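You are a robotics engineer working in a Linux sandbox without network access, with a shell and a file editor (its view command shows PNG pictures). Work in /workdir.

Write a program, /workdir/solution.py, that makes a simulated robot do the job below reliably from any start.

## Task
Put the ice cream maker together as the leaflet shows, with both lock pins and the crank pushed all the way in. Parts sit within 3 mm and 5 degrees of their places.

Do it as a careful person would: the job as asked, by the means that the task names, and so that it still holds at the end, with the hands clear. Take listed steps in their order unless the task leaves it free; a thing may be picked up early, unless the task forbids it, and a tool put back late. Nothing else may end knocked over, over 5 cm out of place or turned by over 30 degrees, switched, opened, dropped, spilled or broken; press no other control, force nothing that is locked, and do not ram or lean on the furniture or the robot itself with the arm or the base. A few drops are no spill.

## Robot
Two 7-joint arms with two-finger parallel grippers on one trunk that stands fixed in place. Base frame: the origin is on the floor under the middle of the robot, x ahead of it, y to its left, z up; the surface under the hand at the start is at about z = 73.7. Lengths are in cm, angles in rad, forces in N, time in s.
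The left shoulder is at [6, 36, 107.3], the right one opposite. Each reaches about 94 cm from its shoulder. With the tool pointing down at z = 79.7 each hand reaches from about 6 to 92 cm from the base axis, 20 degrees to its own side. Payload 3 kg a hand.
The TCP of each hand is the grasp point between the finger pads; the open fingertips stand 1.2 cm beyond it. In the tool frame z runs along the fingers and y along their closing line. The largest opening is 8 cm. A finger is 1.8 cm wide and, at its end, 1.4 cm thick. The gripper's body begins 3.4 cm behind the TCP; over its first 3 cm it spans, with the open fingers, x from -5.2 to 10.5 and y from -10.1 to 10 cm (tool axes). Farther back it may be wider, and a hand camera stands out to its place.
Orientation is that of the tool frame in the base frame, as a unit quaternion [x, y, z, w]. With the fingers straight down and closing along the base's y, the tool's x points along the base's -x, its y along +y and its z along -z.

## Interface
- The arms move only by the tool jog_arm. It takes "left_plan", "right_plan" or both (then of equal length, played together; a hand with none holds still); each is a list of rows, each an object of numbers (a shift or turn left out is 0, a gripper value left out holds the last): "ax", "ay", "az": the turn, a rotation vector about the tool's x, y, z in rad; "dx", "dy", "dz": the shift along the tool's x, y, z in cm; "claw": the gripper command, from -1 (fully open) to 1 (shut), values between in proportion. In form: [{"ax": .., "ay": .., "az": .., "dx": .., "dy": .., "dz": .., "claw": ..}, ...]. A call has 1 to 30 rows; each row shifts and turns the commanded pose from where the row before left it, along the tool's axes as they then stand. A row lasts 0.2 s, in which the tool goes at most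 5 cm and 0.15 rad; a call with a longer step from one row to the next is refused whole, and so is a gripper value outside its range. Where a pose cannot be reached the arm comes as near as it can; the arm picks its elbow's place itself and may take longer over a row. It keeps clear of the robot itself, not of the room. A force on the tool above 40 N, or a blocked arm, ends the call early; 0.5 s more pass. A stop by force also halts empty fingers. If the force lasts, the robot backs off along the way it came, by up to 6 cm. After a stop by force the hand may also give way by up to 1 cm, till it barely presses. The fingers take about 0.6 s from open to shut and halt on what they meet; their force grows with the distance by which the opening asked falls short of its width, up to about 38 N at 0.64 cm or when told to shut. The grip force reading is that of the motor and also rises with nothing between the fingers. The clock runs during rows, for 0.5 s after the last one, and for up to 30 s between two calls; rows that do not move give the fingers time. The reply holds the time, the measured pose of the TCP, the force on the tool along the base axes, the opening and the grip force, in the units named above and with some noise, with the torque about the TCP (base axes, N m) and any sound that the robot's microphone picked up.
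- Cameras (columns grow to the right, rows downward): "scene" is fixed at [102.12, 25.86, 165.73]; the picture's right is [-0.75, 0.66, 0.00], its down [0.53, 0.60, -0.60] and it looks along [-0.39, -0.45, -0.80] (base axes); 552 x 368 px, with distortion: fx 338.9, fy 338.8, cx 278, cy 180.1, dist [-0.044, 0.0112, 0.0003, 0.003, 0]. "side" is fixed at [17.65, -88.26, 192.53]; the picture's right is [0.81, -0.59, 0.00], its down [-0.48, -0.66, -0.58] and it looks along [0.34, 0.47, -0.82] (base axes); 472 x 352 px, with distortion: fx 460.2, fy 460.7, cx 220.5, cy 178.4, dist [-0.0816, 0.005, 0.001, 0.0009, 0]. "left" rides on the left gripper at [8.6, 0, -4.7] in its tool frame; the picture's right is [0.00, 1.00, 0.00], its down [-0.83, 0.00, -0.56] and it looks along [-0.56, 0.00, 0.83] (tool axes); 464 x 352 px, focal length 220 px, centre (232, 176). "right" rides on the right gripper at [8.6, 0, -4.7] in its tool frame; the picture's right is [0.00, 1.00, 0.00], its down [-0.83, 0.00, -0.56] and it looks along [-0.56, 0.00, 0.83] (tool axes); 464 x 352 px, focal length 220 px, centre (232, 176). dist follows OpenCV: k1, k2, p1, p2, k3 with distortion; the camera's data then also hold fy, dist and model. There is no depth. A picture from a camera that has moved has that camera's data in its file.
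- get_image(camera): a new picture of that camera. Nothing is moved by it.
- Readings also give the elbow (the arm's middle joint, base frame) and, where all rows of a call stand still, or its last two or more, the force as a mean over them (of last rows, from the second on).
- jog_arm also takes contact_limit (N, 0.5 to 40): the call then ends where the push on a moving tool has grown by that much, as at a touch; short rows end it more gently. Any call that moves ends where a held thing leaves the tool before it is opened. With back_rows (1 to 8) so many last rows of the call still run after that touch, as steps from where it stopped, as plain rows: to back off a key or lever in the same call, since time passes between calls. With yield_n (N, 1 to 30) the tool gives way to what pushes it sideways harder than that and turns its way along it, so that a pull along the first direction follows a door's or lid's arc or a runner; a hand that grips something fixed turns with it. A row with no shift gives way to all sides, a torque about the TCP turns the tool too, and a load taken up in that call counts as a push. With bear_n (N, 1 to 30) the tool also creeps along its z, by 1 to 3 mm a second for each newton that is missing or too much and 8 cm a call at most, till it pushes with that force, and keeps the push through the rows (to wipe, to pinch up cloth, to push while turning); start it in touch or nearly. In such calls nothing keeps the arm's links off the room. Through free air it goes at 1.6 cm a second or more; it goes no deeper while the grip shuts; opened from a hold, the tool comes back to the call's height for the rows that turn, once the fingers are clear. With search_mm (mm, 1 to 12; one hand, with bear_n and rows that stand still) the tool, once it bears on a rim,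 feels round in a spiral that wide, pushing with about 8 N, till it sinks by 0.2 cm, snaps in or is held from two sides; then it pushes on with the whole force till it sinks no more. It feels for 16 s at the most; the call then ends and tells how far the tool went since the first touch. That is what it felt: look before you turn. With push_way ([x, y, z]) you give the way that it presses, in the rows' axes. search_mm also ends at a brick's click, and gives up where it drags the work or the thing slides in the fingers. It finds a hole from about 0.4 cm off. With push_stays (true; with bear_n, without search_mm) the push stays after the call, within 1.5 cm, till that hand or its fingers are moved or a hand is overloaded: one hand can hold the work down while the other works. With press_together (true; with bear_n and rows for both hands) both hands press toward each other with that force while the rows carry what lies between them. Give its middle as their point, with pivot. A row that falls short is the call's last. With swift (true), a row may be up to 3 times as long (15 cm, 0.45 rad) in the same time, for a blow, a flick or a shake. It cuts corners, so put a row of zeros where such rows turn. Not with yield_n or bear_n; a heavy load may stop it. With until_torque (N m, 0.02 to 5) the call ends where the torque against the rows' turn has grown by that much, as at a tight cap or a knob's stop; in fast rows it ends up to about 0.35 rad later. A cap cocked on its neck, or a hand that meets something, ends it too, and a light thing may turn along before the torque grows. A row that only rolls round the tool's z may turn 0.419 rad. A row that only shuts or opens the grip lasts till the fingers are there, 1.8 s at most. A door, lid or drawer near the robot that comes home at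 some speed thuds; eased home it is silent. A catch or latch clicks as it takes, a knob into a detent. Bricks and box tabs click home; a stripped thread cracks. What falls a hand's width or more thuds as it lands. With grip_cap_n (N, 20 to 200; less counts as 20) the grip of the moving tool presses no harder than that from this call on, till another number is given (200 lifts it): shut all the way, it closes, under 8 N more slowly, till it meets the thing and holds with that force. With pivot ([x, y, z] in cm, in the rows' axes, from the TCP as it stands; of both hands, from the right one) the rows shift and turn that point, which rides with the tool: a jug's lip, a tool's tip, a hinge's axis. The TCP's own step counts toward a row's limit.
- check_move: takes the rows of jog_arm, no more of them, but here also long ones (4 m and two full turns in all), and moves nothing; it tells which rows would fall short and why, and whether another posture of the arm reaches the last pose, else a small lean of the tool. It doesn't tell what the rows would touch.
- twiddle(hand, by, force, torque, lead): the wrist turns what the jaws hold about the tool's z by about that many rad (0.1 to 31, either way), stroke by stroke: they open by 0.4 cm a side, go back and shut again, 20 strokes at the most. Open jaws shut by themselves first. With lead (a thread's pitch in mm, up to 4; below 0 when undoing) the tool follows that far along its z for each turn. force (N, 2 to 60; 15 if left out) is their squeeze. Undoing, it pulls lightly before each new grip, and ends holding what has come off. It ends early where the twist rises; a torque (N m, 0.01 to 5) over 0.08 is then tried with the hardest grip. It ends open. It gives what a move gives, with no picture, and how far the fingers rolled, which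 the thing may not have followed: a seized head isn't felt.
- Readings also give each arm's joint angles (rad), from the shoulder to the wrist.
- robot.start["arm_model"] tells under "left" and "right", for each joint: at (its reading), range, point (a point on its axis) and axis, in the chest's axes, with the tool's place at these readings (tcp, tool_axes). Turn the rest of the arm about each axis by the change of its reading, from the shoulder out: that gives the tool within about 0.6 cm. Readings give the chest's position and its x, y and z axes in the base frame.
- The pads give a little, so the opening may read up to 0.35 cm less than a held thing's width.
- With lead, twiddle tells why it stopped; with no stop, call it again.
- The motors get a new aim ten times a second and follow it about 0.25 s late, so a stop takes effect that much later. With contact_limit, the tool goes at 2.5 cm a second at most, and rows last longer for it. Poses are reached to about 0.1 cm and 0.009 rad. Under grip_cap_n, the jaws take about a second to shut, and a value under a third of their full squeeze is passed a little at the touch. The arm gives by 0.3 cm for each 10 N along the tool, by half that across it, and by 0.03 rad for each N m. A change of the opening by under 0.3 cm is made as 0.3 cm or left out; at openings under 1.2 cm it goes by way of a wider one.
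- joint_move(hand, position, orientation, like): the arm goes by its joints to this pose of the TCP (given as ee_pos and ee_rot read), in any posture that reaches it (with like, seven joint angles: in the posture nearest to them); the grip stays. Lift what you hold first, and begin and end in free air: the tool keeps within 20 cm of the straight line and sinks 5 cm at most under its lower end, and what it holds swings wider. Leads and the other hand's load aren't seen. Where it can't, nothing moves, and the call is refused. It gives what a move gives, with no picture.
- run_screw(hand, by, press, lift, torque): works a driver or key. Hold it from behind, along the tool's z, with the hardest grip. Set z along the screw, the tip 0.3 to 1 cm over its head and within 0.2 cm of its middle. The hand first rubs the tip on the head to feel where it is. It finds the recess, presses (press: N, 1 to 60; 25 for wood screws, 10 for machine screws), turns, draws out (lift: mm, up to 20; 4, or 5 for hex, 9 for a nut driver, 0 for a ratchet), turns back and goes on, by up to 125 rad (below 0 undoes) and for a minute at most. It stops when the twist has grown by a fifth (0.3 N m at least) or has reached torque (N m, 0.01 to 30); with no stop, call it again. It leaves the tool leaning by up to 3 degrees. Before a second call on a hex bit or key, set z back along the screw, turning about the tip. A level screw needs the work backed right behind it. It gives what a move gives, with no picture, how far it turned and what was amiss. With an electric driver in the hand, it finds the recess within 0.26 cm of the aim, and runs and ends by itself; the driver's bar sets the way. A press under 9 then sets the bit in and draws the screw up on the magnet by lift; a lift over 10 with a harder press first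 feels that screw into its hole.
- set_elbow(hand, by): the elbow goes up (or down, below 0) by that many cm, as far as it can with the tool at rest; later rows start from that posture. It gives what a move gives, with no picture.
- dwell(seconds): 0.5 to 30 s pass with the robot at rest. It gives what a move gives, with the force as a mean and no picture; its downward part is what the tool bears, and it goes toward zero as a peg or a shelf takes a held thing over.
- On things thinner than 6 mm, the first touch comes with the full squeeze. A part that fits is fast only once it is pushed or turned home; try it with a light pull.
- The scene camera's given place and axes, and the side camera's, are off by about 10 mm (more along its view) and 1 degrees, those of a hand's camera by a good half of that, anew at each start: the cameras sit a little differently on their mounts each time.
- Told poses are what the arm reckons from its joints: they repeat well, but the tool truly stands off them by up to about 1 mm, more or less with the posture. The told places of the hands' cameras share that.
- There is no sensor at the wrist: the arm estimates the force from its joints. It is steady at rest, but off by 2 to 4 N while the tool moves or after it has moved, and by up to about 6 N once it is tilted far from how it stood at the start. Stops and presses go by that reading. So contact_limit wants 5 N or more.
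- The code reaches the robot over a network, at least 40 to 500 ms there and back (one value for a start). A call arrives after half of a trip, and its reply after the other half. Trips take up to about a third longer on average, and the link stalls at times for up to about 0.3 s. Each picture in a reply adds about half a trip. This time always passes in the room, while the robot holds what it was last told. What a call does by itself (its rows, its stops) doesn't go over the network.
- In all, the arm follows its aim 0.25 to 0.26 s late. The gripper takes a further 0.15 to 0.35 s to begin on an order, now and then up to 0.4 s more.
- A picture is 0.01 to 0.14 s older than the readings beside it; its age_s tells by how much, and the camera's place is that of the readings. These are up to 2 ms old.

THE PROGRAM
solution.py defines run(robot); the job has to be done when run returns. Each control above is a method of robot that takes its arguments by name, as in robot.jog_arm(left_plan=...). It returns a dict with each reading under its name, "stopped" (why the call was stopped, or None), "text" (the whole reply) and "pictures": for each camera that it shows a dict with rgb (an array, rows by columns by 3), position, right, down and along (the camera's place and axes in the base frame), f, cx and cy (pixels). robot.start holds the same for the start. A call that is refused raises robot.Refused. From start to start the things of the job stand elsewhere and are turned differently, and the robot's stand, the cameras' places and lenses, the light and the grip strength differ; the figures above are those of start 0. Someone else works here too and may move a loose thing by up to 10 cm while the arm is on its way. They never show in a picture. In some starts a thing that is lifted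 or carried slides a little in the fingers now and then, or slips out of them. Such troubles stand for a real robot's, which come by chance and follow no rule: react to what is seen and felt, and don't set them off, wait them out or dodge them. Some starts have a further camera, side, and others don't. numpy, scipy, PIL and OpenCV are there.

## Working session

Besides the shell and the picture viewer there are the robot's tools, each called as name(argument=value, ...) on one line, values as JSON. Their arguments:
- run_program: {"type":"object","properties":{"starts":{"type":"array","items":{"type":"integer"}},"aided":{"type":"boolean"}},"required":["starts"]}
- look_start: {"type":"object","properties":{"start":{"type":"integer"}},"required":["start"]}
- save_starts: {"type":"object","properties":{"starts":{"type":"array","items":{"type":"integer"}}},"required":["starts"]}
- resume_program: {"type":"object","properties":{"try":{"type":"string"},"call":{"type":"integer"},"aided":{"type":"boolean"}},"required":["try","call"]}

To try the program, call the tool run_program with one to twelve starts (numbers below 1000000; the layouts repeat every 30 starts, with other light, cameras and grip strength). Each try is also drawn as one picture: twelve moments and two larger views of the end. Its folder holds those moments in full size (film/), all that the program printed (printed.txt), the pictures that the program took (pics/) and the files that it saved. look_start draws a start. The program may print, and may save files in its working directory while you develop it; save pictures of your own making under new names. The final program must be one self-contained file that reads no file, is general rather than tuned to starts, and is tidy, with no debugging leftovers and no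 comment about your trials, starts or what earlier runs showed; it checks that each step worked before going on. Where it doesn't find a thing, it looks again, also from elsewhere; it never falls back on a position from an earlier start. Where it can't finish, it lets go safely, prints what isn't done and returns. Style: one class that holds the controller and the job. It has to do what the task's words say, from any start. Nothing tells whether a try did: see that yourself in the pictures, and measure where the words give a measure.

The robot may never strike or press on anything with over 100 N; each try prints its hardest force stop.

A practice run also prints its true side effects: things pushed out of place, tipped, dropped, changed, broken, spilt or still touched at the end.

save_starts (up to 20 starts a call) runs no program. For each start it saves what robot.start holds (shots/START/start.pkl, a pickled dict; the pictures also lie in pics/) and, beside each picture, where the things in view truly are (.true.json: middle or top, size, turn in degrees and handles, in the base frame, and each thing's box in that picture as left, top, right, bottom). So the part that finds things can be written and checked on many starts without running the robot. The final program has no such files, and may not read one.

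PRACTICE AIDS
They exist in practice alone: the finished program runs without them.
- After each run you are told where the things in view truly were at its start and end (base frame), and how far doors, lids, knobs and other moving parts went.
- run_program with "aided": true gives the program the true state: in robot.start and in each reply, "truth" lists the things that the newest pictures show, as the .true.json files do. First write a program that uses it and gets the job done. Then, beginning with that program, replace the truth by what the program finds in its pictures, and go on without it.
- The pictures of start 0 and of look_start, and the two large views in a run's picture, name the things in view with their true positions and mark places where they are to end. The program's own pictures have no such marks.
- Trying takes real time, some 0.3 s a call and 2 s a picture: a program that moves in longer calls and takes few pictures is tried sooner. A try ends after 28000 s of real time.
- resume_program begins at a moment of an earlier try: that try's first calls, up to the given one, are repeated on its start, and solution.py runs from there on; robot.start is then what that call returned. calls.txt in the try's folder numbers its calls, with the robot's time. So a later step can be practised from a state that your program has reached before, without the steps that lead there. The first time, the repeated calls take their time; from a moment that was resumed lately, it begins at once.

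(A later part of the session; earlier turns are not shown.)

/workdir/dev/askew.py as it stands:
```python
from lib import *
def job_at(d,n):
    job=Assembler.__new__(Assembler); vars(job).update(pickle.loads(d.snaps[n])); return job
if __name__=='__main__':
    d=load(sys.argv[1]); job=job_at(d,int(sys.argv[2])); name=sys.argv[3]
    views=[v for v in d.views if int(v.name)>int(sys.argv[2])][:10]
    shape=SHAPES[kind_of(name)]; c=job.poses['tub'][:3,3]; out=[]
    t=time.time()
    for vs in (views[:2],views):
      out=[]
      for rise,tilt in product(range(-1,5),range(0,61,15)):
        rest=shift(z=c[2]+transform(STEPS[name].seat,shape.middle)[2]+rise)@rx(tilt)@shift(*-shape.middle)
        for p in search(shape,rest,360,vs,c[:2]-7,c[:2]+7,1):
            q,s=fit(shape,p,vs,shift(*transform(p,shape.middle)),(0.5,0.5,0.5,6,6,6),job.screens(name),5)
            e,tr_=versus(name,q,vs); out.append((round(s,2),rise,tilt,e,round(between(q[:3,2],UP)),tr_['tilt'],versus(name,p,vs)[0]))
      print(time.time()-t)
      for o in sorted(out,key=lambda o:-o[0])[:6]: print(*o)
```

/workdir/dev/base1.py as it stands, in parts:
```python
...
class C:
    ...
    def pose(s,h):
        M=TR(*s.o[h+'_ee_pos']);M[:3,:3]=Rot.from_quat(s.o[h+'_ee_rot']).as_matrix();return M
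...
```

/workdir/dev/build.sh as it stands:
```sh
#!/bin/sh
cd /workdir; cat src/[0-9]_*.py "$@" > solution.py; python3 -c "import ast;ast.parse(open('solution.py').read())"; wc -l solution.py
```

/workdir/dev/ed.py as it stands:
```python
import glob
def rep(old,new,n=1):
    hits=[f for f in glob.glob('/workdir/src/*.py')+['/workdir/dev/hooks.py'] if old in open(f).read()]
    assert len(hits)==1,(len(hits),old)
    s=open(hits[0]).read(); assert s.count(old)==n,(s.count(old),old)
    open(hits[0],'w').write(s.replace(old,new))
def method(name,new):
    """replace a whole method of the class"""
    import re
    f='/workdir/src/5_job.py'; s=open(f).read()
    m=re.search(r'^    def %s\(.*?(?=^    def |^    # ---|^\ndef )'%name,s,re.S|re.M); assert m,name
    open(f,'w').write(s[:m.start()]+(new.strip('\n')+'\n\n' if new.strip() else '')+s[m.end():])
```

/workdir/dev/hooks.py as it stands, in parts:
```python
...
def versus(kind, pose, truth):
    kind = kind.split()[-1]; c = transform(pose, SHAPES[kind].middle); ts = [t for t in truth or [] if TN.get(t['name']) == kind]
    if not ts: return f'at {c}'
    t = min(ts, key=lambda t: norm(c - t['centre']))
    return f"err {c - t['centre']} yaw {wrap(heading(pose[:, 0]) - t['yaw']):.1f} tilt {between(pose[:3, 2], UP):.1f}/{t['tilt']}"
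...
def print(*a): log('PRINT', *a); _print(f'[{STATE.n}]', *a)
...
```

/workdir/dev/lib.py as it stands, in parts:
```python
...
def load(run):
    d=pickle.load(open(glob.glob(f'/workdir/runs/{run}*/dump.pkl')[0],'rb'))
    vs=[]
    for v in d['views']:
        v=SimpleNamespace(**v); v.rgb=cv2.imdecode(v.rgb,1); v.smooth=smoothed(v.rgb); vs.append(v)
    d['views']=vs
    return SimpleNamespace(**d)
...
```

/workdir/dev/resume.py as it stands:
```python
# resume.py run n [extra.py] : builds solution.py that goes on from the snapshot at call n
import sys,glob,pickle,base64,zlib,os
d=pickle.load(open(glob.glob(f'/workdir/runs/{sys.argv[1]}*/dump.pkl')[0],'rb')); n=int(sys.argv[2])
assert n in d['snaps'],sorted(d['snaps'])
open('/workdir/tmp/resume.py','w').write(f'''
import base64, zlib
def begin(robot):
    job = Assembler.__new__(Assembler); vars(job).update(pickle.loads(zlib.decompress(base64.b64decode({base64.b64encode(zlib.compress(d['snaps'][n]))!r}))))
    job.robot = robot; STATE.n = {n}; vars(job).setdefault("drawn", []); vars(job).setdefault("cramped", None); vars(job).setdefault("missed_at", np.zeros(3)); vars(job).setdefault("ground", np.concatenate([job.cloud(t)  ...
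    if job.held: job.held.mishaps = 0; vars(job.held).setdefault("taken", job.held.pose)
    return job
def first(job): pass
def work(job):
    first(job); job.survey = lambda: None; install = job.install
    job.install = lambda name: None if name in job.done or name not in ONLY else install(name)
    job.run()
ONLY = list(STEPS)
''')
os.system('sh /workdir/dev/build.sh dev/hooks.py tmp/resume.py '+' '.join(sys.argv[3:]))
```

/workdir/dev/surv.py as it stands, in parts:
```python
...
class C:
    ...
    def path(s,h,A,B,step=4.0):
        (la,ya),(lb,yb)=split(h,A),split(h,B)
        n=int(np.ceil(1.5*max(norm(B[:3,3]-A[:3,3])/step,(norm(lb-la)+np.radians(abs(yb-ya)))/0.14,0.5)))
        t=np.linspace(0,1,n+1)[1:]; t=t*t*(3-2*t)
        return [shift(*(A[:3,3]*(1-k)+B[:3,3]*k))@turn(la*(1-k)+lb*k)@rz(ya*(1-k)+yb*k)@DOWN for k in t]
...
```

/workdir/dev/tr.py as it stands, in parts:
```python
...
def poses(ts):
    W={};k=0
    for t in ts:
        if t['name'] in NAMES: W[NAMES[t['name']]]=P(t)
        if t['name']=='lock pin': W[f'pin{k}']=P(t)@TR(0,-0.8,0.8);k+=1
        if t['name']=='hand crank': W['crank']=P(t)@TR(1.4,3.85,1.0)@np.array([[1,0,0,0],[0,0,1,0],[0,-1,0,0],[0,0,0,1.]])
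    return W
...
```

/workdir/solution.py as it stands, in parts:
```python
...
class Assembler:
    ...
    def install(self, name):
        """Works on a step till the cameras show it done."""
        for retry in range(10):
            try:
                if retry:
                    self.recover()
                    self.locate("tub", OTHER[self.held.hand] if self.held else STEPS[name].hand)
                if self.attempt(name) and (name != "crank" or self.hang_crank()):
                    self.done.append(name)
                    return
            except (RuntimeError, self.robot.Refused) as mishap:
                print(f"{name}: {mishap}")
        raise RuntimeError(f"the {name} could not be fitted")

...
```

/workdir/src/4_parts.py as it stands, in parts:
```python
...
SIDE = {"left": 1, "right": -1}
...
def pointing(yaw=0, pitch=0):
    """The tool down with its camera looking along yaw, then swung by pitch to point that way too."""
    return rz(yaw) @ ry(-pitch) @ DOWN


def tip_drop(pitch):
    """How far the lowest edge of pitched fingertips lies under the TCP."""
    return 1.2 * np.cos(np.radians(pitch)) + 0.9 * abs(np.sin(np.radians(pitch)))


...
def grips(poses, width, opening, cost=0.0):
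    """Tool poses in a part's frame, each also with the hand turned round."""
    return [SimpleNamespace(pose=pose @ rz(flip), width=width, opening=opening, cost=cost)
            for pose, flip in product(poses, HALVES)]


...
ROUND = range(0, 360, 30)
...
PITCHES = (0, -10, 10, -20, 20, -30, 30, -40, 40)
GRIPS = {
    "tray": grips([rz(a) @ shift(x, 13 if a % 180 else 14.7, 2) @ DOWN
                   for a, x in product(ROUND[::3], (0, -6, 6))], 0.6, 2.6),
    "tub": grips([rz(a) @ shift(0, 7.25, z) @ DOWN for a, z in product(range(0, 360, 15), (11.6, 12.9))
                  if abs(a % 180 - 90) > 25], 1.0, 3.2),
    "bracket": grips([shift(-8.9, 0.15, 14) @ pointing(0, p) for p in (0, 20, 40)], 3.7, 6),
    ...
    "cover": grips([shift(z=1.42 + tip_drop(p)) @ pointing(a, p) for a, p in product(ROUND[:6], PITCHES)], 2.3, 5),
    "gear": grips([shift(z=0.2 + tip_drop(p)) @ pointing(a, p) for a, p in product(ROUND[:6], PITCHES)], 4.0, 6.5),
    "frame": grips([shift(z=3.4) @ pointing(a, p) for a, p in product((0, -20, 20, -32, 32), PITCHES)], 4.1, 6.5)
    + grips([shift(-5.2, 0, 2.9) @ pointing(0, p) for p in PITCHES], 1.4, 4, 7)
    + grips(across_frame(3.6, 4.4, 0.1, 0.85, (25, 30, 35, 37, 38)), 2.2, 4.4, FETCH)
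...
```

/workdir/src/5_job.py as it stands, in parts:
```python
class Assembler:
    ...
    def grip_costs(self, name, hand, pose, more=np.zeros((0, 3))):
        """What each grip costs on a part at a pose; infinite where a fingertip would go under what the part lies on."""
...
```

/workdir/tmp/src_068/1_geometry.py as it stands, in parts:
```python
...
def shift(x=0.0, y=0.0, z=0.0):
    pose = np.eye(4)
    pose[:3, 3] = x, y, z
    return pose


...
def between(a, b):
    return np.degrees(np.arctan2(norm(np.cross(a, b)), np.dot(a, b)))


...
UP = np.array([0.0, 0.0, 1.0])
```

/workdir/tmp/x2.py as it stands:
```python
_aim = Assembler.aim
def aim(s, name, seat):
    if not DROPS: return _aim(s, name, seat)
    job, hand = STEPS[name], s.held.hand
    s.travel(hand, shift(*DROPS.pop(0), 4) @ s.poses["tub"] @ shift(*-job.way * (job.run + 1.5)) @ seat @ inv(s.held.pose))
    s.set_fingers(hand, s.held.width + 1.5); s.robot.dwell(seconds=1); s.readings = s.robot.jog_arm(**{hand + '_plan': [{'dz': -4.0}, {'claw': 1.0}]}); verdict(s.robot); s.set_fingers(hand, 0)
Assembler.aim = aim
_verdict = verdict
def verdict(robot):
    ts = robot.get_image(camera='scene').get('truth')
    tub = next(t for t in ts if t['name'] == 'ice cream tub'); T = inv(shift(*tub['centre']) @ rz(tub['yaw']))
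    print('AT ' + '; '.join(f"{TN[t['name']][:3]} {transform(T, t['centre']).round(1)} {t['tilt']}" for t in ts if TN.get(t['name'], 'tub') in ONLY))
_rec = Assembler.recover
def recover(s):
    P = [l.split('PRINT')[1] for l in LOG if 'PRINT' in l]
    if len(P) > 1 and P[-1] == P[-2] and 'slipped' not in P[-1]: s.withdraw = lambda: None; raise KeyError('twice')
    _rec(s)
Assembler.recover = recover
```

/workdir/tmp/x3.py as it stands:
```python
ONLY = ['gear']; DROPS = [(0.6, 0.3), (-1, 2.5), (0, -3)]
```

resume_program(try="068_start435", call=165, aided=true)

```text
start 435: the program ran to its end; ended at 388 s after 36 calls; force stops 0; side effects: none; picture: runs/077_start435/film.png
truly, at the start (base frame, cm): ice cream tub middle [80.6, 0.2, 80.7], turned 79.0 degrees; cream can middle [66.4, 35.1, 79.1], turned 5.0 degrees; dasher middle [64.7, 25.9, 80.8], turned -86.0 degrees; can cover middle [80.9, 38.0, 74.9], turned -54.0 degrees; drive gear middle [79.1, 27.0, 74.3], turned -86.0 degrees; gear frame middle [85.4, -33.9, 76.6], turned -87.0 degrees; lock pin middle [71.6, -19.1, 74.5], turned -101.0 degrees; lock pin middle [70.4, -25.0, 74.5], turned -101.0 degrees; hand crank middle [74.2, -30.6, 74.7], turned -101.0 degrees; gear tray middle [78.5, -29.1, 73.8], turned -101.0 degrees; can tray middle [71.7, 32.9, 74.5], turned -86.0 degrees
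truly, at the end (base frame, cm): ice cream tub middle [64.4, 4.5, 80.7], turned -45.0 degrees; cream can middle [64.4, 4.5, 79.7], turned 48.0 degrees; dasher middle [64.4, 4.5, 81.8], turned -135.0 degrees; can cover middle [64.3, 4.5, 85.5], turned -129.0 degrees; drive gear middle [68.5, 7.0, 86.2], turned 18.0 degrees; gear frame middle [85.4, -33.9, 76.6], turned -87.0 degrees; lock pin middle [71.6, -19.1, 74.5], turned -101.0 degrees; lock pin middle [70.4, -25.0, 74.5], turned -101.0 degrees; hand crank middle [74.2, -30.6, 74.7], turned -101.0 degrees
[171] AT gea [1.1 4.7 5.5] 177
[172] gear: the gear slipped out of the fingers
[189] gear: no hand could get at the gear
[201] gear: no hand could get at the gear
                                                          ^^^^^^^^^^^^^^^^^^^^^^^
KeyError: 'twice'

cpu 13 pics 10 done 3 MB 262
```

```bash
cd /workdir && cat > tmp/e.py <<'EOF'
import sys; sys.path.insert(0,'dev')
from ed import *
rep('''product(ROUND[:6], PITCHES)], 4.0, 6.5),
''','''product(ROUND[:6], PITCHES)], 4.0, 6.5)
    + grips([shift(z=1.6) @ pointing(a) for a in range(0, 180, 15)], 4.0, 4.9, 8),
''')
EOF
python3 tmp/e.py; python3 dev/resume.py 068_start435 165 tmp/x2.py tmp/x3.py
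```

```text
1761 solution.py
```

resume_program(try="068_start435", call=165, aided=true)

```text
start 435: the program ran to its end; ended at 443 s after 69 calls; force stops 0; side effects: none; picture: runs/078_start435/film.png
truly, at the start (base frame, cm): ice cream tub middle [80.6, 0.2, 80.7], turned 79.0 degrees; cream can middle [66.4, 35.1, 79.1], turned 5.0 degrees; dasher middle [64.7, 25.9, 80.8], turned -86.0 degrees; can cover middle [80.9, 38.0, 74.9], turned -54.0 degrees; drive gear middle [79.1, 27.0, 74.3], turned -86.0 degrees; gear frame middle [85.4, -33.9, 76.6], turned -87.0 degrees; lock pin middle [71.6, -19.1, 74.5], turned -101.0 degrees; lock pin middle [70.4, -25.0, 74.5], turned -101.0 degrees; hand crank middle [74.2, -30.6, 74.7], turned -101.0 degrees; gear tray middle [78.5, -29.1, 73.8], turned -101.0 degrees; can tray middle [71.7, 32.9, 74.5], turned -86.0 degrees
truly, at the end (base frame, cm): ice cream tub middle [64.4, 4.5, 80.7], turned -45.0 degrees; cream can middle [64.4, 4.5, 79.7], turned 48.0 degrees; dasher middle [64.4, 4.5, 81.8], turned -135.0 degrees; can cover middle [64.3, 4.6, 85.5], turned -130.0 degrees; drive gear middle [62.6, 8.9, 86.0], turned 1.0 degrees; gear frame middle [85.4, -33.9, 76.6], turned -87.0 degrees; lock pin middle [71.6, -19.1, 74.5], turned -101.0 degrees; lock pin middle [70.4, -25.0, 74.5], turned -101.0 degrees; hand crank middle [74.2, -30.6, 74.7], turned -101.0 degrees
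[171] AT gea [1.3 4.7 5.5] 177
[172] gear: the gear slipped out of the fingers
[207] AT gea [-4.4  1.8  5.3] 167
[208] gear: the gear slipped out of the fingers
[222] gear: no hand could get at the gear
[234] gear: no hand could get at the gear
                                                          ^^^^^^^^^^^^^^^^^^^^^^^
KeyError: 'twice'

cpu 20 pics 17 done 3 MB 284
```

```bash
cd /workdir/dev; cat > ../tmp/t.py <<'EOF'
import sys; sys.path.insert(0,'/workdir/dev')
from askew import *
d=load('078'); job=job_at(d,max(d.snaps)); name='gear'; pose=job.poses[name]; print(versus(name,pose,d.views)[0],between(pose[:3,2],UP))
for z,op,ps in ((0.4,4.9,(0,)),(0.4,4.9,(0,-20,20)),(0.6,4.9,(0,)),(0.6,4.7,(0,-20,20))):
    GRIPS['gear']=grips([shift(z=z+tip_drop(p)) @ pointing(a,p) for a,p in product(range(0, 180, 15),ps)], 4.0, op, 8)
    print(z,op,ps,[np.sort(job.grip_costs(name,hand,pose))[:2] for hand in SIDE])
EOF
python3 ../tmp/t.py
```

```text
[ 0.15  0.04 -0.31] 0.4440179638167061
0.4 4.9 (0,) [array([inf, inf]), array([inf, inf])]
0.4 4.9 (0, -20, 20) [array([2.2, inf]), array([2.33, 4.74])]
0.6 4.9 (0,) [array([inf, inf]), array([inf, inf])]
0.6 4.7 (0, -20, 20) [array([1.83, 1.9 ]), array([2.03, 4.24])]
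```

```bash
cd /workdir && cat > tmp/e.py <<'EOF'
import sys; sys.path.insert(0,'dev')
from ed import *
rep('''    + grips([shift(z=1.6) @ pointing(a) for a in range(0, 180, 15)], 4.0, 4.9, 8),
''','''    + grips([shift(z=0.45 + tip_drop(p)) @ pointing(a, p)
             for a, p in product(range(0, 180, 15), (0, -20, 20))], 4.0, 4.8, 8),
''')
EOF
python3 tmp/e.py; sh dev/build.sh dev/hooks.py; rm -rf tmp/src_079; cp -r src tmp/src_079
```

```text
1730 solution.py
```

run_program(starts=[436,437,438,439,440,441,442,443], aided=true)

```text
start 436: the program ran to its end; ended at 817 s after 416 calls; force stops 0; side effects: none; picture: runs/079_start436/film.png
truly, at the start (base frame, cm): ice cream tub middle [77.0, 17.7, 82.6], turned -45.0 degrees; cream can middle [55.7, 51.8, 81.0], turned -75.0 degrees; dasher middle [58.3, 39.6, 82.7], turned -75.0 degrees; can cover middle [67.4, 55.9, 76.8], turned 21.0 degrees; drive gear middle [72.4, 43.2, 76.2], turned -75.0 degrees; gear frame middle [83.2, -23.1, 78.2], turned -103.0 degrees; lock pin middle [65.4, -6.2, 76.4], turned -85.0 degrees; lock pin middle [65.9, -12.2, 76.4], turned -85.0 degrees; hand crank middle [71.2, -16.5, 76.6], turned -85.0 degrees; can tray middle [64.0, 47.8, 76.4], turned -75.0 degrees; gear tray middle [74.8, -13.9, 75.7], turned -85.0 degrees
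truly, at the end (base frame, cm): ice cream tub middle [60.0, 13.9, 82.6], turned -46.0 degrees; cream can middle [60.0, 13.9, 81.6], turned -88.0 degrees; dasher middle [60.0, 13.9, 83.7], turned -135.0 degrees; can cover middle [60.0, 13.8, 87.4], turned -4.0 degrees; drive gear middle [60.0, 13.9, 89.3], turned -141.0 degrees; gear frame middle [60.0, 14.0, 90.7], turned -46.0 degrees; lock pin middle [65.0, 7.5, 89.0], turned -47.0 degrees; lock pin middle [53.7, 19.2, 89.0], turned -45.0 degrees; hand crank middle [66.5, 7.0, 88.3], turned -46.0 degrees
END can [-0. 0. -1.] 0; das [-0.  0.  1.1] 0; cov [0.1 -0.1 4.8] 0; gea [-0.  0.  6.7] 0; fra [-0.1 0.1 8.1] 0; pin [8.1 -0.8 6.4] 19; pin [-8.2 -0.9 6.4] 14; cra [9.5 -0.1 5.7] 87
cpu 176 pics 106 done 8 MB 391

start 437: the program ran to its end; ended at 939 s after 446 calls; force stops 0; side effects: none; picture: runs/079_start437/film.png
truly, at the start (base frame, cm): ice cream tub middle [81.4, 8.0, 81.2], turned 41.0 degrees; cream can middle [64.9, 46.6, 79.6], turned -5.0 degrees; dasher middle [68.0, 32.7, 81.3], turned -72.0 degrees; can cover middle [79.2, 51.1, 75.5], turned 78.0 degrees; drive gear middle [81.8, 37.2, 74.8], turned -72.0 degrees; gear frame middle [89.6, -21.1, 77.1], turned 91.0 degrees; lock pin middle [75.3, -12.9, 75.0], turned -91.0 degrees; lock pin middle [75.2, -18.9, 75.0], turned -91.0 degrees; hand crank middle [79.9, -23.7, 75.2], turned -91.0 degrees; gear tray middle [83.8, -21.5, 74.4], turned -91.0 degrees; can tray middle [73.1, 41.2, 75.0], turned -72.0 degrees
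truly, at the end (base frame, cm): ice cream tub middle [67.5, 8.1, 81.2], turned -50.0 degrees; cream can middle [67.5, 8.1, 80.2], turned -28.0 degrees; dasher middle [67.5, 8.2, 82.3], turned -141.0 degrees; can cover middle [67.5, 8.1, 86.1], turned 57.0 degrees; drive gear middle [67.6, 8.1, 87.9], turned -152.0 degrees; gear frame middle [67.5, 8.2, 89.3], turned -50.0 degrees; lock pin middle [61.6, 13.8, 87.6], turned -49.0 degrees; lock pin middle [72.0, 1.3, 87.6], turned -52.0 degrees; hand crank middle [73.5, 0.8, 86.9], turned -50.0 degrees
END can [0. 0. -1.] 0; das [-0.1 0.1 1.1] 0; cov [0. 0. 4.9] 0; gea [0.1 0.1 6.7] 0; fra [-0.1 0.1 8.1] 0; pin [-8.2 -0.9 6.4] 15; pin [8.1 -0.9 6.4] 16; cra [9.4 -0.1 5.7] 88
cpu 208 pics 116 done 8 MB 391

start 438: the program ran to its end; ended at 837 s after 394 calls; force stops 0; side effects: none; picture: runs/079_start438/film.png
truly, at the start (base frame, cm): ice cream tub middle [78.3, 28.2, 81.6], turned -90.0 degrees; cream can middle [58.2, 59.7, 80.0], turned -51.0 degrees; dasher middle [61.2, 48.7, 81.7], turned -84.0 degrees; can cover middle [76.8, 60.6, 75.9], turned 22.0 degrees; drive gear middle [75.6, 50.1, 75.2], turned -84.0 degrees; gear frame middle [84.5, -5.6, 77.5], turned -69.0 degrees; lock pin middle [65.4, -3.9, 75.4], turned -69.0 degrees; lock pin middle [67.6, -9.5, 75.4], turned -69.0 degrees; hand crank middle [73.8, -12.2, 75.6], turned -69.0 degrees
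truly, at the end (base frame, cm): ice cream tub middle [62.4, 16.2, 81.6], turned -53.0 degrees; cream can middle [62.5, 16.2, 80.6], turned -74.0 degrees; dasher middle [62.4, 16.2, 82.7], turned -143.0 degrees; can cover middle [62.4, 16.2, 86.5], turned -61.0 degrees; drive gear middle [62.5, 16.3, 88.3], turned -49.0 degrees; gear frame middle [62.4, 16.3, 89.7], turned -52.0 degrees; lock pin middle [66.6, 9.3, 88.0], turned -53.0 degrees; lock pin middle [56.8, 22.2, 88.0], turned -52.0 degrees; hand crank middle [68.3, 8.9, 87.3], turned -53.0 degrees
END can [0.1 0.1 -1. ] 0; das [0. 0. 1.1] 0; cov [0. 0. 4.9] 0; gea [-0.  0.1 6.7] 0; fra [-0.1 0.1 8.1] 0; pin [8. -0.8 6.4] 14; pin [-8.2 -0.9 6.4] 13; cra [9.4 0.3 5.7] 91
cpu 173 pics 106 done 8 MB 395

start 439: the program ran to its end; ended at 958 s after 443 calls; force stops 0; side effects: none; picture: runs/079_start439/film.png
truly, at the start (base frame, cm): ice cream tub middle [77.7, 14.2, 81.2], turned -150.0 degrees; cream can middle [63.4, 53.2, 79.6], turned -84.0 degrees; dasher middle [64.1, 40.7, 81.3], turned -84.0 degrees; can cover middle [75.9, 51.7, 75.4], turned 155.0 degrees; drive gear middle [78.5, 42.1, 74.8], turned -84.0 degrees; gear frame middle [81.7, -17.3, 77.1], turned -99.0 degrees; lock pin middle [66.0, -6.2, 75.0], turned -99.0 degrees; lock pin middle [65.1, -12.1, 75.0], turned -99.0 degrees; hand crank middle [69.1, -17.6, 75.2], turned -99.0 degrees; gear tray middle [73.3, -15.9, 74.3], turned -99.0 degrees; can tray middle [70.9, 47.9, 75.0], turned -84.0 degrees
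truly, at the end (base frame, cm): ice cream tub middle [62.4, 14.9, 81.2], turned -54.0 degrees; cream can middle [62.4, 14.9, 80.2], turned -79.0 degrees; dasher middle [62.4, 14.9, 82.3], turned -145.0 degrees; can cover middle [62.4, 14.8, 86.0], turned 129.0 degrees; drive gear middle [62.5, 14.9, 87.9], turned -78.0 degrees; gear frame middle [62.4, 15.0, 89.3], turned -54.0 degrees; lock pin middle [66.4, 7.8, 87.6], turned -56.0 degrees; lock pin middle [57.0, 21.0, 87.6], turned -53.0 degrees; hand crank middle [67.9, 7.2, 86.9], turned -54.0 degrees
[63] can: the can is no longer where it was
END can [0. 0. -1.] 0; das [0. 0. 1.1] 0; cov [0.1 -0.1 4.8] 0; gea [0.1 0.1 6.7] 0; fra [-0.1 0.1 8.1] 0; pin [8.1 -0.9 6.4] 16; pin [-8.1 -0.8 6.4] 14; cra [9.5 -0.1 5.7] 88
cpu 191 pics 116 done 8 MB 396

start 440: the program ran to its end; ended at 931 s after 443 calls; force stops 0; side effects: none; picture: runs/079_start440/film.png
truly, at the start (base frame, cm): ice cream tub middle [83.5, 16.2, 81.9], turned 123.0 degrees; cream can middle [60.7, 46.8, 80.3], turned 68.0 degrees; dasher middle [70.5, 37.4, 82.0], turned -55.0 degrees; can cover middle [71.8, 56.0, 76.1], turned -137.0 degrees; drive gear middle [82.4, 45.7, 75.5], turned -55.0 degrees; gear frame middle [93.5, -16.3, 77.5], turned -81.0 degrees; lock pin middle [71.7, -7.7, 75.7], turned -71.0 degrees; lock pin middle [73.6, -13.4, 75.7], turned -71.0 degrees; hand crank middle [79.8, -16.3, 75.9], turned -71.0 degrees; can tray middle [73.0, 47.0, 75.7], turned -55.0 degrees
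truly, at the end (base frame, cm): ice cream tub middle [67.8, 8.7, 81.9], turned -52.0 degrees; cream can middle [67.8, 8.8, 80.9], turned 46.0 degrees; dasher middle [67.8, 8.8, 83.0], turned -143.0 degrees; can cover middle [67.8, 8.8, 86.7], turned 171.0 degrees; drive gear middle [67.8, 8.7, 88.6], turned -168.0 degrees; gear frame middle [67.8, 8.8, 90.0], turned -52.0 degrees; lock pin middle [72.0, 1.8, 88.2], turned -53.0 degrees; lock pin middle [62.1, 14.6, 88.2], turned -51.0 degrees; hand crank middle [73.6, 1.3, 87.5], turned -53.0 degrees
END can [-0.1 0.1 -1. ] 0; das [-0.1 0.1 1.1] 0; cov [-0.1 0.1 4.8] 0; gea [0. 0. 6.7] 0; fra [-0.1 0.1 8.1] 0; pin [8. -0.9 6.3] 17; pin [-8.2 -0.9 6.3] 14; cra [9.4 0. 5.6] 91
cpu 188 pics 118 done 8 MB 391

start 441: the program ran to its end; ended at 1049 s after 418 calls; force stops 0; side effects: none; picture: runs/079_start441/film.png
truly, at the start (base frame, cm): ice cream tub middle [79.8, 6.6, 80.7], turned -65.0 degrees; cream can middle [77.3, 48.7, 79.1], turned -49.0 degrees; dasher middle [75.9, 33.5, 80.8], turned -101.0 degrees; can cover middle [90.2, 43.3, 75.0], turned 179.0 degrees; drive gear middle [90.2, 30.8, 74.3], turned -101.0 degrees; gear frame middle [83.2, -27.3, 76.6], turned -94.0 degrees; lock pin middle [66.6, -17.6, 74.5], turned -94.0 degrees; lock pin middle [66.2, -23.6, 74.5], turned -94.0 degrees; hand crank middle [70.7, -28.7, 74.7], turned -94.0 degrees; gear tray middle [74.7, -26.7, 73.9], turned -94.0 degrees
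truly, at the end (base frame, cm): ice cream tub middle [69.9, 3.3, 80.7], turned -49.0 degrees; cream can middle [69.8, 3.4, 79.7], turned -69.0 degrees; dasher middle [69.9, 3.3, 81.8], turned -139.0 degrees; can cover middle [69.8, 3.4, 85.6], turned 100.0 degrees; drive gear middle [69.9, 3.3, 87.4], turned -69.0 degrees; gear frame middle [69.9, 3.4, 88.8], turned -49.0 degrees; lock pin middle [74.5, -3.3, 87.1], turned -49.0 degrees; lock pin middle [63.9, 8.9, 87.1], turned -49.0 degrees; hand crank middle [76.1, -3.9, 86.5], turned -49.0 degrees
END can [-0.1 -0. -1. ] 0; das [0. 0. 1.1] 0; cov [-0.1 -0.  4.9] 0; gea [0. 0. 6.7] 0; fra [-0.1 0.1 8.1] 0; pin [8. -0.9 6.4] 18; pin [-8.2 -0.9 6.4] 24; cra [9.5 -0.  5.8] 88
cpu 169 pics 110 done 8 MB 397

start 442: the program ran to its end; ended at 916 s after 457 calls; force stops 0; side effects: none; picture: runs/079_start442/film.png
truly, at the start (base frame, cm): ice cream tub middle [78.1, -10.3, 82.3], turned -63.0 degrees; cream can middle [73.4, 29.8, 80.7], turned -52.0 degrees; dasher middle [74.1, 15.2, 82.4], turned -88.0 degrees; can cover middle [86.1, 27.4, 76.5], turned 95.0 degrees; drive gear middle [88.6, 15.7, 75.9], turned -88.0 degrees; gear frame middle [74.2, -48.5, 77.9], turned -108.0 degrees; lock pin middle [64.6, -28.5, 76.1], turned -107.0 degrees; lock pin middle [62.9, -34.2, 76.1], turned -107.0 degrees; hand crank middle [66.1, -40.2, 76.3], turned -107.0 degrees; can tray middle [81.4, 21.9, 76.1], turned -88.0 degrees; gear tray middle [70.5, -39.1, 75.4], turned -107.0 degrees
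truly, at the end (base frame, cm): ice cream tub middle [64.9, -5.9, 82.3], turned -32.0 degrees; cream can middle [64.9, -5.9, 81.3], turned -22.0 degrees; dasher middle [64.9, -5.9, 83.4], turned -122.0 degrees; can cover middle [64.9, -5.9, 87.1], turned 14.0 degrees; drive gear middle [64.9, -6.0, 89.0], turned -60.0 degrees; gear frame middle [64.9, -5.9, 90.4], turned -32.0 degrees; lock pin middle [71.3, -10.9, 88.6], turned -32.0 degrees; lock pin middle [57.5, -2.4, 88.7], turned -32.0 degrees; hand crank middle [73.0, -10.8, 87.9], turned -32.0 degrees
[167] cover: the cover slipped out of the fingers
END can [0. -0. -1.] 0; das [0. -0.  1.1] 0; cov [0. -0.  4.8] 0; gea [0.1 -0.1 6.7] 0; fra [0. -0.  8.1] 0; pin [8.1 -0.8 6.3] 19; pin [-8.1 -1.  6.4] 13; cra [9.5 0.1 5.6] 91
cpu 187 pics 122 done 8 MB 396

start 443: the program ran to its end; ended at 1058 s after 475 calls; force stops 0; side effects: none; picture: runs/079_start443/film.png
truly, at the start (base frame, cm): ice cream tub middle [75.8, 15.5, 82.4], turned -9.0 degrees; cream can middle [60.7, 54.7, 80.8], turned -179.0 degrees; dasher middle [57.3, 40.0, 82.5], turned -91.0 degrees; can cover middle [72.4, 53.5, 76.6], turned -134.0 degrees; drive gear middle [71.8, 39.8, 76.0], turned -91.0 degrees; gear frame middle [83.4, -17.4, 78.0], turned 112.0 degrees; lock pin middle [65.8, -6.7, 76.2], turned -73.0 degrees; lock pin middle [67.5, -12.4, 76.2], turned -73.0 degrees; hand crank middle [73.5, -15.6, 76.4], turned -73.0 degrees; gear tray middle [76.6, -12.3, 75.5], turned -73.0 degrees; can tray middle [64.9, 46.4, 76.2], turned -91.0 degrees
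truly, at the end (base frame, cm): ice cream tub middle [59.1, 23.4, 82.4], turned -51.0 degrees; cream can middle [59.1, 23.4, 81.4], turned -174.0 degrees; dasher middle [59.0, 23.4, 83.5], turned -141.0 degrees; can cover middle [59.1, 23.4, 87.2], turned -123.0 degrees; drive gear middle [59.0, 23.4, 89.1], turned -148.0 degrees; gear frame middle [59.1, 23.5, 90.5], turned -51.0 degrees; lock pin middle [63.5, 16.7, 88.8], turned -51.0 degrees; lock pin middle [53.2, 29.1, 88.8], turned -50.0 degrees; hand crank middle [65.1, 16.2, 88.1], turned -51.0 degrees
[60] can: the can is no longer where it was
END can [0. 0. -1.] 0; das [-0.1 -0.1 1.1] 0; cov [0. 0. 4.8] 0; gea [-0.1 -0.1 6.7] 0; fra [-0.1 0.1 8.1] 0; pin [8. -0.8 6.4] 25; pin [-8.1 -1.  6.4] 4; cra [9.4 0.1 5.7] 90
cpu 205 pics 126 done 8 MB 395
```

```bash
cd /workdir && sh dev/build.sh && awk 'length>120{print FILENAME": "FNR": "length}' solution.py; python3 -m pyflakes solution.py 2>&1 | head; grep -n "truth\|open(\|pickle\|print(" solution.py; python3 - <<'EOF'
import ast,re
s=open('/workdir/solution.py').read(); t=ast.parse(s)
names=[n.name for n in ast.walk(t) if isinstance(n,ast.FunctionDef)]+[x.id for n in t.body if isinstance(n,ast.Assign) for x in ast.walk(n.targets[0]) if isinstance(x,ast.Name)]+[a.asname or a.name for n in t.body if isinstance(n,(ast.Import,ast.ImportFrom)) for a in n.names]
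print([n for n in names if len(re.findall(r'\b'+n+r'\b',s))<2])
print(sorted([(n.end_lineno-n.lineno,n.name) for n in ast.walk(t) if isinstance(n,ast.FunctionDef)])[-6:])
EOF
grep -n "#" solution.py | grep -v -- "-----" | cut -c1-150
```

```text
1645 solution.py
python3.13: No module named pyflakes
1613:                print(f"{name}: {mishap}")
1631:                print(f"withdrawing: {mishap}")
1639:            print(f"Stopped: {mishap}. Not done: {', '.join(name for name in STEPS if name not in self.done)}")
['__init__']
[(28, 'shape_of'), (32, 'search'), (34, 'slide_tub'), (36, 'see_held'), (38, 'survey'), (39, 'fit')]
219:# By colour: how far its edges are where they seem, and how surely it shows (metal mirrors the room).
506:# The hand behind the fingers, as boxes in the tool frame: body, plug, camera, its strut, wrist.
517:# By how many cm a newton two arms give that press against each other.
565:# A grip that costs this much only serves to fetch a part, which is then taken anew.
601:# The share of a thing's edges that pictures must confirm for it to be found beyond doubt.
604:# How a thing may lie on a level top, the usual way first, each with the turn after which it looks the same (0: any).
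640:# Tool poses, about the root of the crank's handle, that hold it midway through a stroke.
657:        self.corrections = dict.fromkeys(SIDE, SAME)  # each hand camera's true pose against its told one
658:        self.table = 74.0                             # the height of the top, roughly until it is measured
659:        self.poses = {}                               # where each thing was last seen or put
660:        self.clutter = np.zeros((0, 3))               # points of things without a model, such as the leaflet
661:        self.ground = np.zeros((0, 2))                # spots that are sure to lie on the table
662:        self.racks = np.zeros((0, 3))                 # where the trays have rests for parts
663:        self.held = None                              # the part in a hand, with its pose in the tool frame
664:        self.backing = None                           # the pose of the hand that backs the tub
665:        self.missed_at = np.zeros(3)                  # where a thing was last not seen on the way to it
666:        self.drawn = []                               # trays that were drawn nearer, which may be done once
667:        self.cramped = None                           # the part that no hand could get at
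821:        # The forearm's rise toward the elbow is kept in reserve, for a part that is otherwise out of reach.
862:            # The wrong way round, the brackets only hold the frame for a new grip.
1096:            # Glare along the handle looks like its edge at another distance.
1101:            # A wide search for the tilt of a small part would go astray.
1110:        # A pin is seen end on, so one that has tipped in the fingers only seems to have slid.
1122:        # The right hand works before the label, which must therefore not face the left arm.
1387:            # Both arms yield to the fit's drag; unless that is made up for, the tub leans and the part binds.
1429:                # The crank's fit can feel like the rim; only the depth in the leaning tub tells them apart.
1433:            # A pin that meets the rim may have tipped in the fingers without that showing.
1545:            # Pads and wrist give a little, so the hand goes past the bottom.
```

```bash
cd /workdir && cat > tmp/e.py <<'EOF'
import sys; sys.path.insert(0,'dev')
from ed import *
rep('''        except (RuntimeError, self.robot.Refused) as mishap:
            print(f"Stopped''','''        except Exception as mishap:
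            print(f"Stopped''')
EOF
python3 tmp/e.py; sh dev/build.sh; rm -rf tmp/src_080; cp -r src tmp/src_080; cp solution.py tmp/solution_080.py; ls runs/079_start443
```

```text
1645 solution.py
calls.txt
dump.pkl
film
film.png
log.txt
pics
printed.txt
solution.py
```

run_program(starts=[1014,1015,1016,1017,1018,1019], aided=false)

```text
start 1014: the program ran to its end; ended at 1029 s after 501 calls; force stops 0; side effects: none; picture: runs/080_start1014/film.png
truly, at the start (base frame, cm): ice cream tub middle [81.3, 7.4, 81.1], turned -40.0 degrees; cream can middle [71.4, 44.6, 79.5], turned -88.0 degrees; dasher middle [71.3, 32.1, 81.2], turned -88.0 degrees; can cover middle [85.4, 44.7, 75.4], turned -88.0 degrees; drive gear middle [85.8, 32.7, 74.7], turned -88.0 degrees; gear frame middle [80.9, -22.6, 77.0], turned -94.0 degrees; lock pin middle [64.4, -12.9, 74.9], turned -94.0 degrees; lock pin middle [64.0, -18.9, 74.9], turned -94.0 degrees; hand crank middle [68.5, -24.0, 75.1], turned -94.0 degrees; gear tray middle [72.5, -22.0, 74.3], turned -94.0 degrees
truly, at the end (base frame, cm): ice cream tub middle [65.7, 3.2, 81.1], turned -62.0 degrees; cream can middle [65.7, 3.3, 80.1], turned -118.0 degrees; can cover middle [65.7, 3.3, 86.0], turned -153.0 degrees; drive gear middle [65.7, 3.1, 87.8], turned -180.0 degrees; gear frame middle [65.7, 3.3, 89.2], turned -62.0 degrees; lock pin middle [68.7, -4.3, 87.5], turned -62.0 degrees; lock pin middle [61.0, 10.0, 87.5], turned -61.0 degrees; hand crank middle [70.1, -5.1, 86.9], turned -62.0 degrees
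cover: the cover is no longer where it was

start 1015: the program ran to its end; ended at 788 s after 406 calls; force stops 0; side effects: none; picture: runs/080_start1015/film.png
truly, at the start (base frame, cm): ice cream tub middle [73.5, -18.6, 82.4], turned 170.0 degrees; cream can middle [74.6, 24.4, 80.8], turned 81.0 degrees; dasher middle [73.2, 9.4, 82.5], turned -92.0 degrees; can cover middle [86.5, 18.3, 76.6], turned 67.0 degrees; drive gear middle [87.7, 8.9, 76.0], turned -92.0 degrees; gear frame middle [76.0, -44.2, 78.3], turned -102.0 degrees; lock pin middle [60.9, -32.3, 76.2], turned -102.0 degrees; lock pin middle [59.7, -38.2, 76.2], turned -102.0 degrees; hand crank middle [63.5, -43.9, 76.4], turned -102.0 degrees; gear tray middle [67.7, -42.4, 75.5], turned -102.0 degrees; can tray middle [80.9, 15.6, 76.2], turned -92.0 degrees
truly, at the end (base frame, cm): ice cream tub middle [64.6, -7.7, 82.4], turned -32.0 degrees; cream can middle [64.7, -7.7, 81.4], turned 114.0 degrees; dasher middle [64.6, -7.7, 83.5], turned -122.0 degrees; can cover middle [64.7, -7.7, 87.2], turned -50.0 degrees; drive gear middle [64.6, -7.8, 89.1], turned -64.0 degrees; gear frame middle [64.6, -7.6, 90.5], turned -32.0 degrees; lock pin middle [57.2, -4.1, 88.8], turned -32.0 degrees; lock pin middle [70.9, -12.7, 88.8], turned -32.0 degrees; hand crank middle [72.6, -12.8, 88.1], turned -32.0 degrees

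start 1016: the program ran to its end; ended at 873 s after 430 calls; force stops 0; side effects: none; picture: runs/080_start1016/film.png
truly, at the start (base frame, cm): ice cream tub middle [75.6, -9.5, 81.5], turned -152.0 degrees; cream can middle [71.9, 25.4, 79.9], turned -88.0 degrees; dasher middle [71.7, 12.9, 81.6], turned -88.0 degrees; can cover middle [83.4, 22.2, 75.7], turned -14.0 degrees; drive gear middle [86.2, 13.3, 75.1], turned -88.0 degrees; gear frame middle [76.3, -37.8, 77.4], turned -95.0 degrees; lock pin middle [60.0, -27.7, 75.3], turned -95.0 degrees; lock pin middle [59.4, -33.7, 75.3], turned -95.0 degrees; hand crank middle [63.8, -39.0, 75.5], turned -95.0 degrees; gear tray middle [67.8, -37.0, 74.6], turned -95.0 degrees
truly, at the end (base frame, cm): ice cream tub middle [64.1, -3.8, 81.5], turned -34.0 degrees; cream can middle [64.2, -3.7, 80.5], turned -62.0 degrees; dasher middle [64.1, -3.7, 82.6], turned -124.0 degrees; can cover middle [64.2, -3.7, 86.3], turned -113.0 degrees; drive gear middle [64.2, -3.7, 88.2], turned -33.0 degrees; gear frame middle [64.1, -3.7, 89.6], turned -34.0 degrees; lock pin middle [70.3, -9.0, 87.8], turned -35.0 degrees; lock pin middle [56.9, 0.1, 87.9], turned -33.0 degrees; hand crank middle [71.9, -9.1, 87.2], turned -34.0 degrees
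pin 2: the pin 2 slipped out of the fingers

start 1017: the program ran to its end; ended at 823 s after 397 calls; force stops 0; side effects: none; picture: runs/080_start1017/film.png
truly, at the start (base frame, cm): ice cream tub middle [80.6, -10.3, 81.9], turned -178.0 degrees; cream can middle [76.1, 26.9, 80.3], turned -72.0 degrees; dasher middle [74.4, 16.2, 82.0], turned -90.0 degrees; can cover middle [91.7, 30.9, 76.1], turned -26.0 degrees; drive gear middle [88.9, 16.3, 75.5], turned -90.0 degrees; gear frame middle [76.7, -44.0, 77.5], turned -148.0 degrees; lock pin middle [59.8, -27.0, 75.7], turned -101.0 degrees; lock pin middle [58.7, -32.9, 75.7], turned -101.0 degrees; hand crank middle [62.6, -38.5, 75.9], turned -101.0 degrees; gear tray middle [66.8, -36.9, 75.0], turned -101.0 degrees
truly, at the end (base frame, cm): ice cream tub middle [64.3, -1.1, 81.9], turned -33.0 degrees; cream can middle [64.3, -1.1, 80.9], turned -44.0 degrees; dasher middle [64.3, -1.0, 83.0], turned -123.0 degrees; can cover middle [64.3, -1.0, 86.7], turned -151.0 degrees; drive gear middle [64.3, -1.1, 88.6], turned -33.0 degrees; gear frame middle [64.2, -1.0, 90.0], turned -33.0 degrees; lock pin middle [57.0, 2.7, 88.2], turned -33.0 degrees; lock pin middle [70.5, -6.2, 88.2], turned -34.0 degrees; hand crank middle [72.2, -6.2, 87.5], turned -33.0 degrees

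start 1018: the program ran to its end; ended at 904 s after 423 calls; force stops 0; side effects: none; picture: runs/080_start1018/film.png
truly, at the start (base frame, cm): ice cream tub middle [76.8, 0.4, 81.6], turned -37.0 degrees; cream can middle [62.4, 36.6, 80.0], turned -126.0 degrees; dasher middle [64.3, 24.7, 81.7], turned -94.0 degrees; can cover middle [77.4, 37.9, 75.8], turned 180.0 degrees; drive gear middle [78.7, 23.6, 75.2], turned -94.0 degrees; gear frame middle [85.7, -31.7, 77.5], turned -85.0 degrees; lock pin middle [67.8, -24.6, 75.4], turned -85.0 degrees; lock pin middle [68.3, -30.6, 75.4], turned -85.0 degrees; hand crank middle [73.5, -35.0, 75.6], turned -85.0 degrees; gear tray middle [77.2, -32.4, 74.7], turned -85.0 degrees; can tray middle [72.2, 30.7, 75.4], turned -94.0 degrees
truly, at the end (base frame, cm): ice cream tub middle [64.0, 4.5, 81.6], turned -39.0 degrees; cream can middle [64.0, 4.5, 80.6], turned -104.0 degrees; dasher middle [64.0, 4.5, 82.7], turned -130.0 degrees; can cover middle [64.0, 4.4, 86.4], turned -163.0 degrees; drive gear middle [64.0, 4.4, 88.3], turned -134.0 degrees; gear frame middle [64.0, 4.6, 89.7], turned -39.0 degrees; lock pin middle [57.2, 9.0, 88.0], turned -39.0 degrees; lock pin middle [69.7, -1.3, 88.0], turned -40.0 degrees; hand crank middle [71.3, -1.4, 87.3], turned -39.0 degrees

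start 1019: the program ran to its end; ended at 920 s after 424 calls; force stops 0; side effects: none; picture: runs/080_start1019/film.png
truly, at the start (base frame, cm): ice cream tub middle [76.3, 3.5, 81.8], turned 154.0 degrees; cream can middle [61.3, 41.1, 80.2], turned 108.0 degrees; dasher middle [64.0, 27.2, 81.9], turned -87.0 degrees; can cover middle [78.5, 37.0, 76.0], turned -11.0 degrees; drive gear middle [78.5, 28.1, 75.4], turned -87.0 degrees; gear frame middle [78.4, -35.3, 77.4], turned -95.0 degrees; lock pin middle [62.7, -20.6, 75.6], turned -88.0 degrees; lock pin middle [62.9, -26.5, 75.6], turned -88.0 degrees; hand crank middle [67.9, -31.2, 75.8], turned -88.0 degrees; gear tray middle [71.7, -28.7, 74.9], turned -88.0 degrees; can tray middle [71.2, 34.2, 75.6], turned -87.0 degrees
truly, at the end (base frame, cm): ice cream tub middle [62.6, 3.7, 81.8], turned -58.0 degrees; cream can middle [62.6, 3.6, 80.8], turned 82.0 degrees; dasher middle [62.6, 3.7, 82.9], turned -149.0 degrees; can cover middle [62.6, 3.6, 86.6], turned -9.0 degrees; drive gear middle [62.6, 3.6, 88.5], turned -116.0 degrees; gear frame middle [62.6, 3.7, 89.9], turned -58.0 degrees; lock pin middle [66.0, -3.7, 88.1], turned -59.0 degrees; lock pin middle [57.5, 10.1, 88.1], turned -58.0 degrees; hand crank middle [67.5, -4.5, 87.5], turned -59.0 degrees
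```

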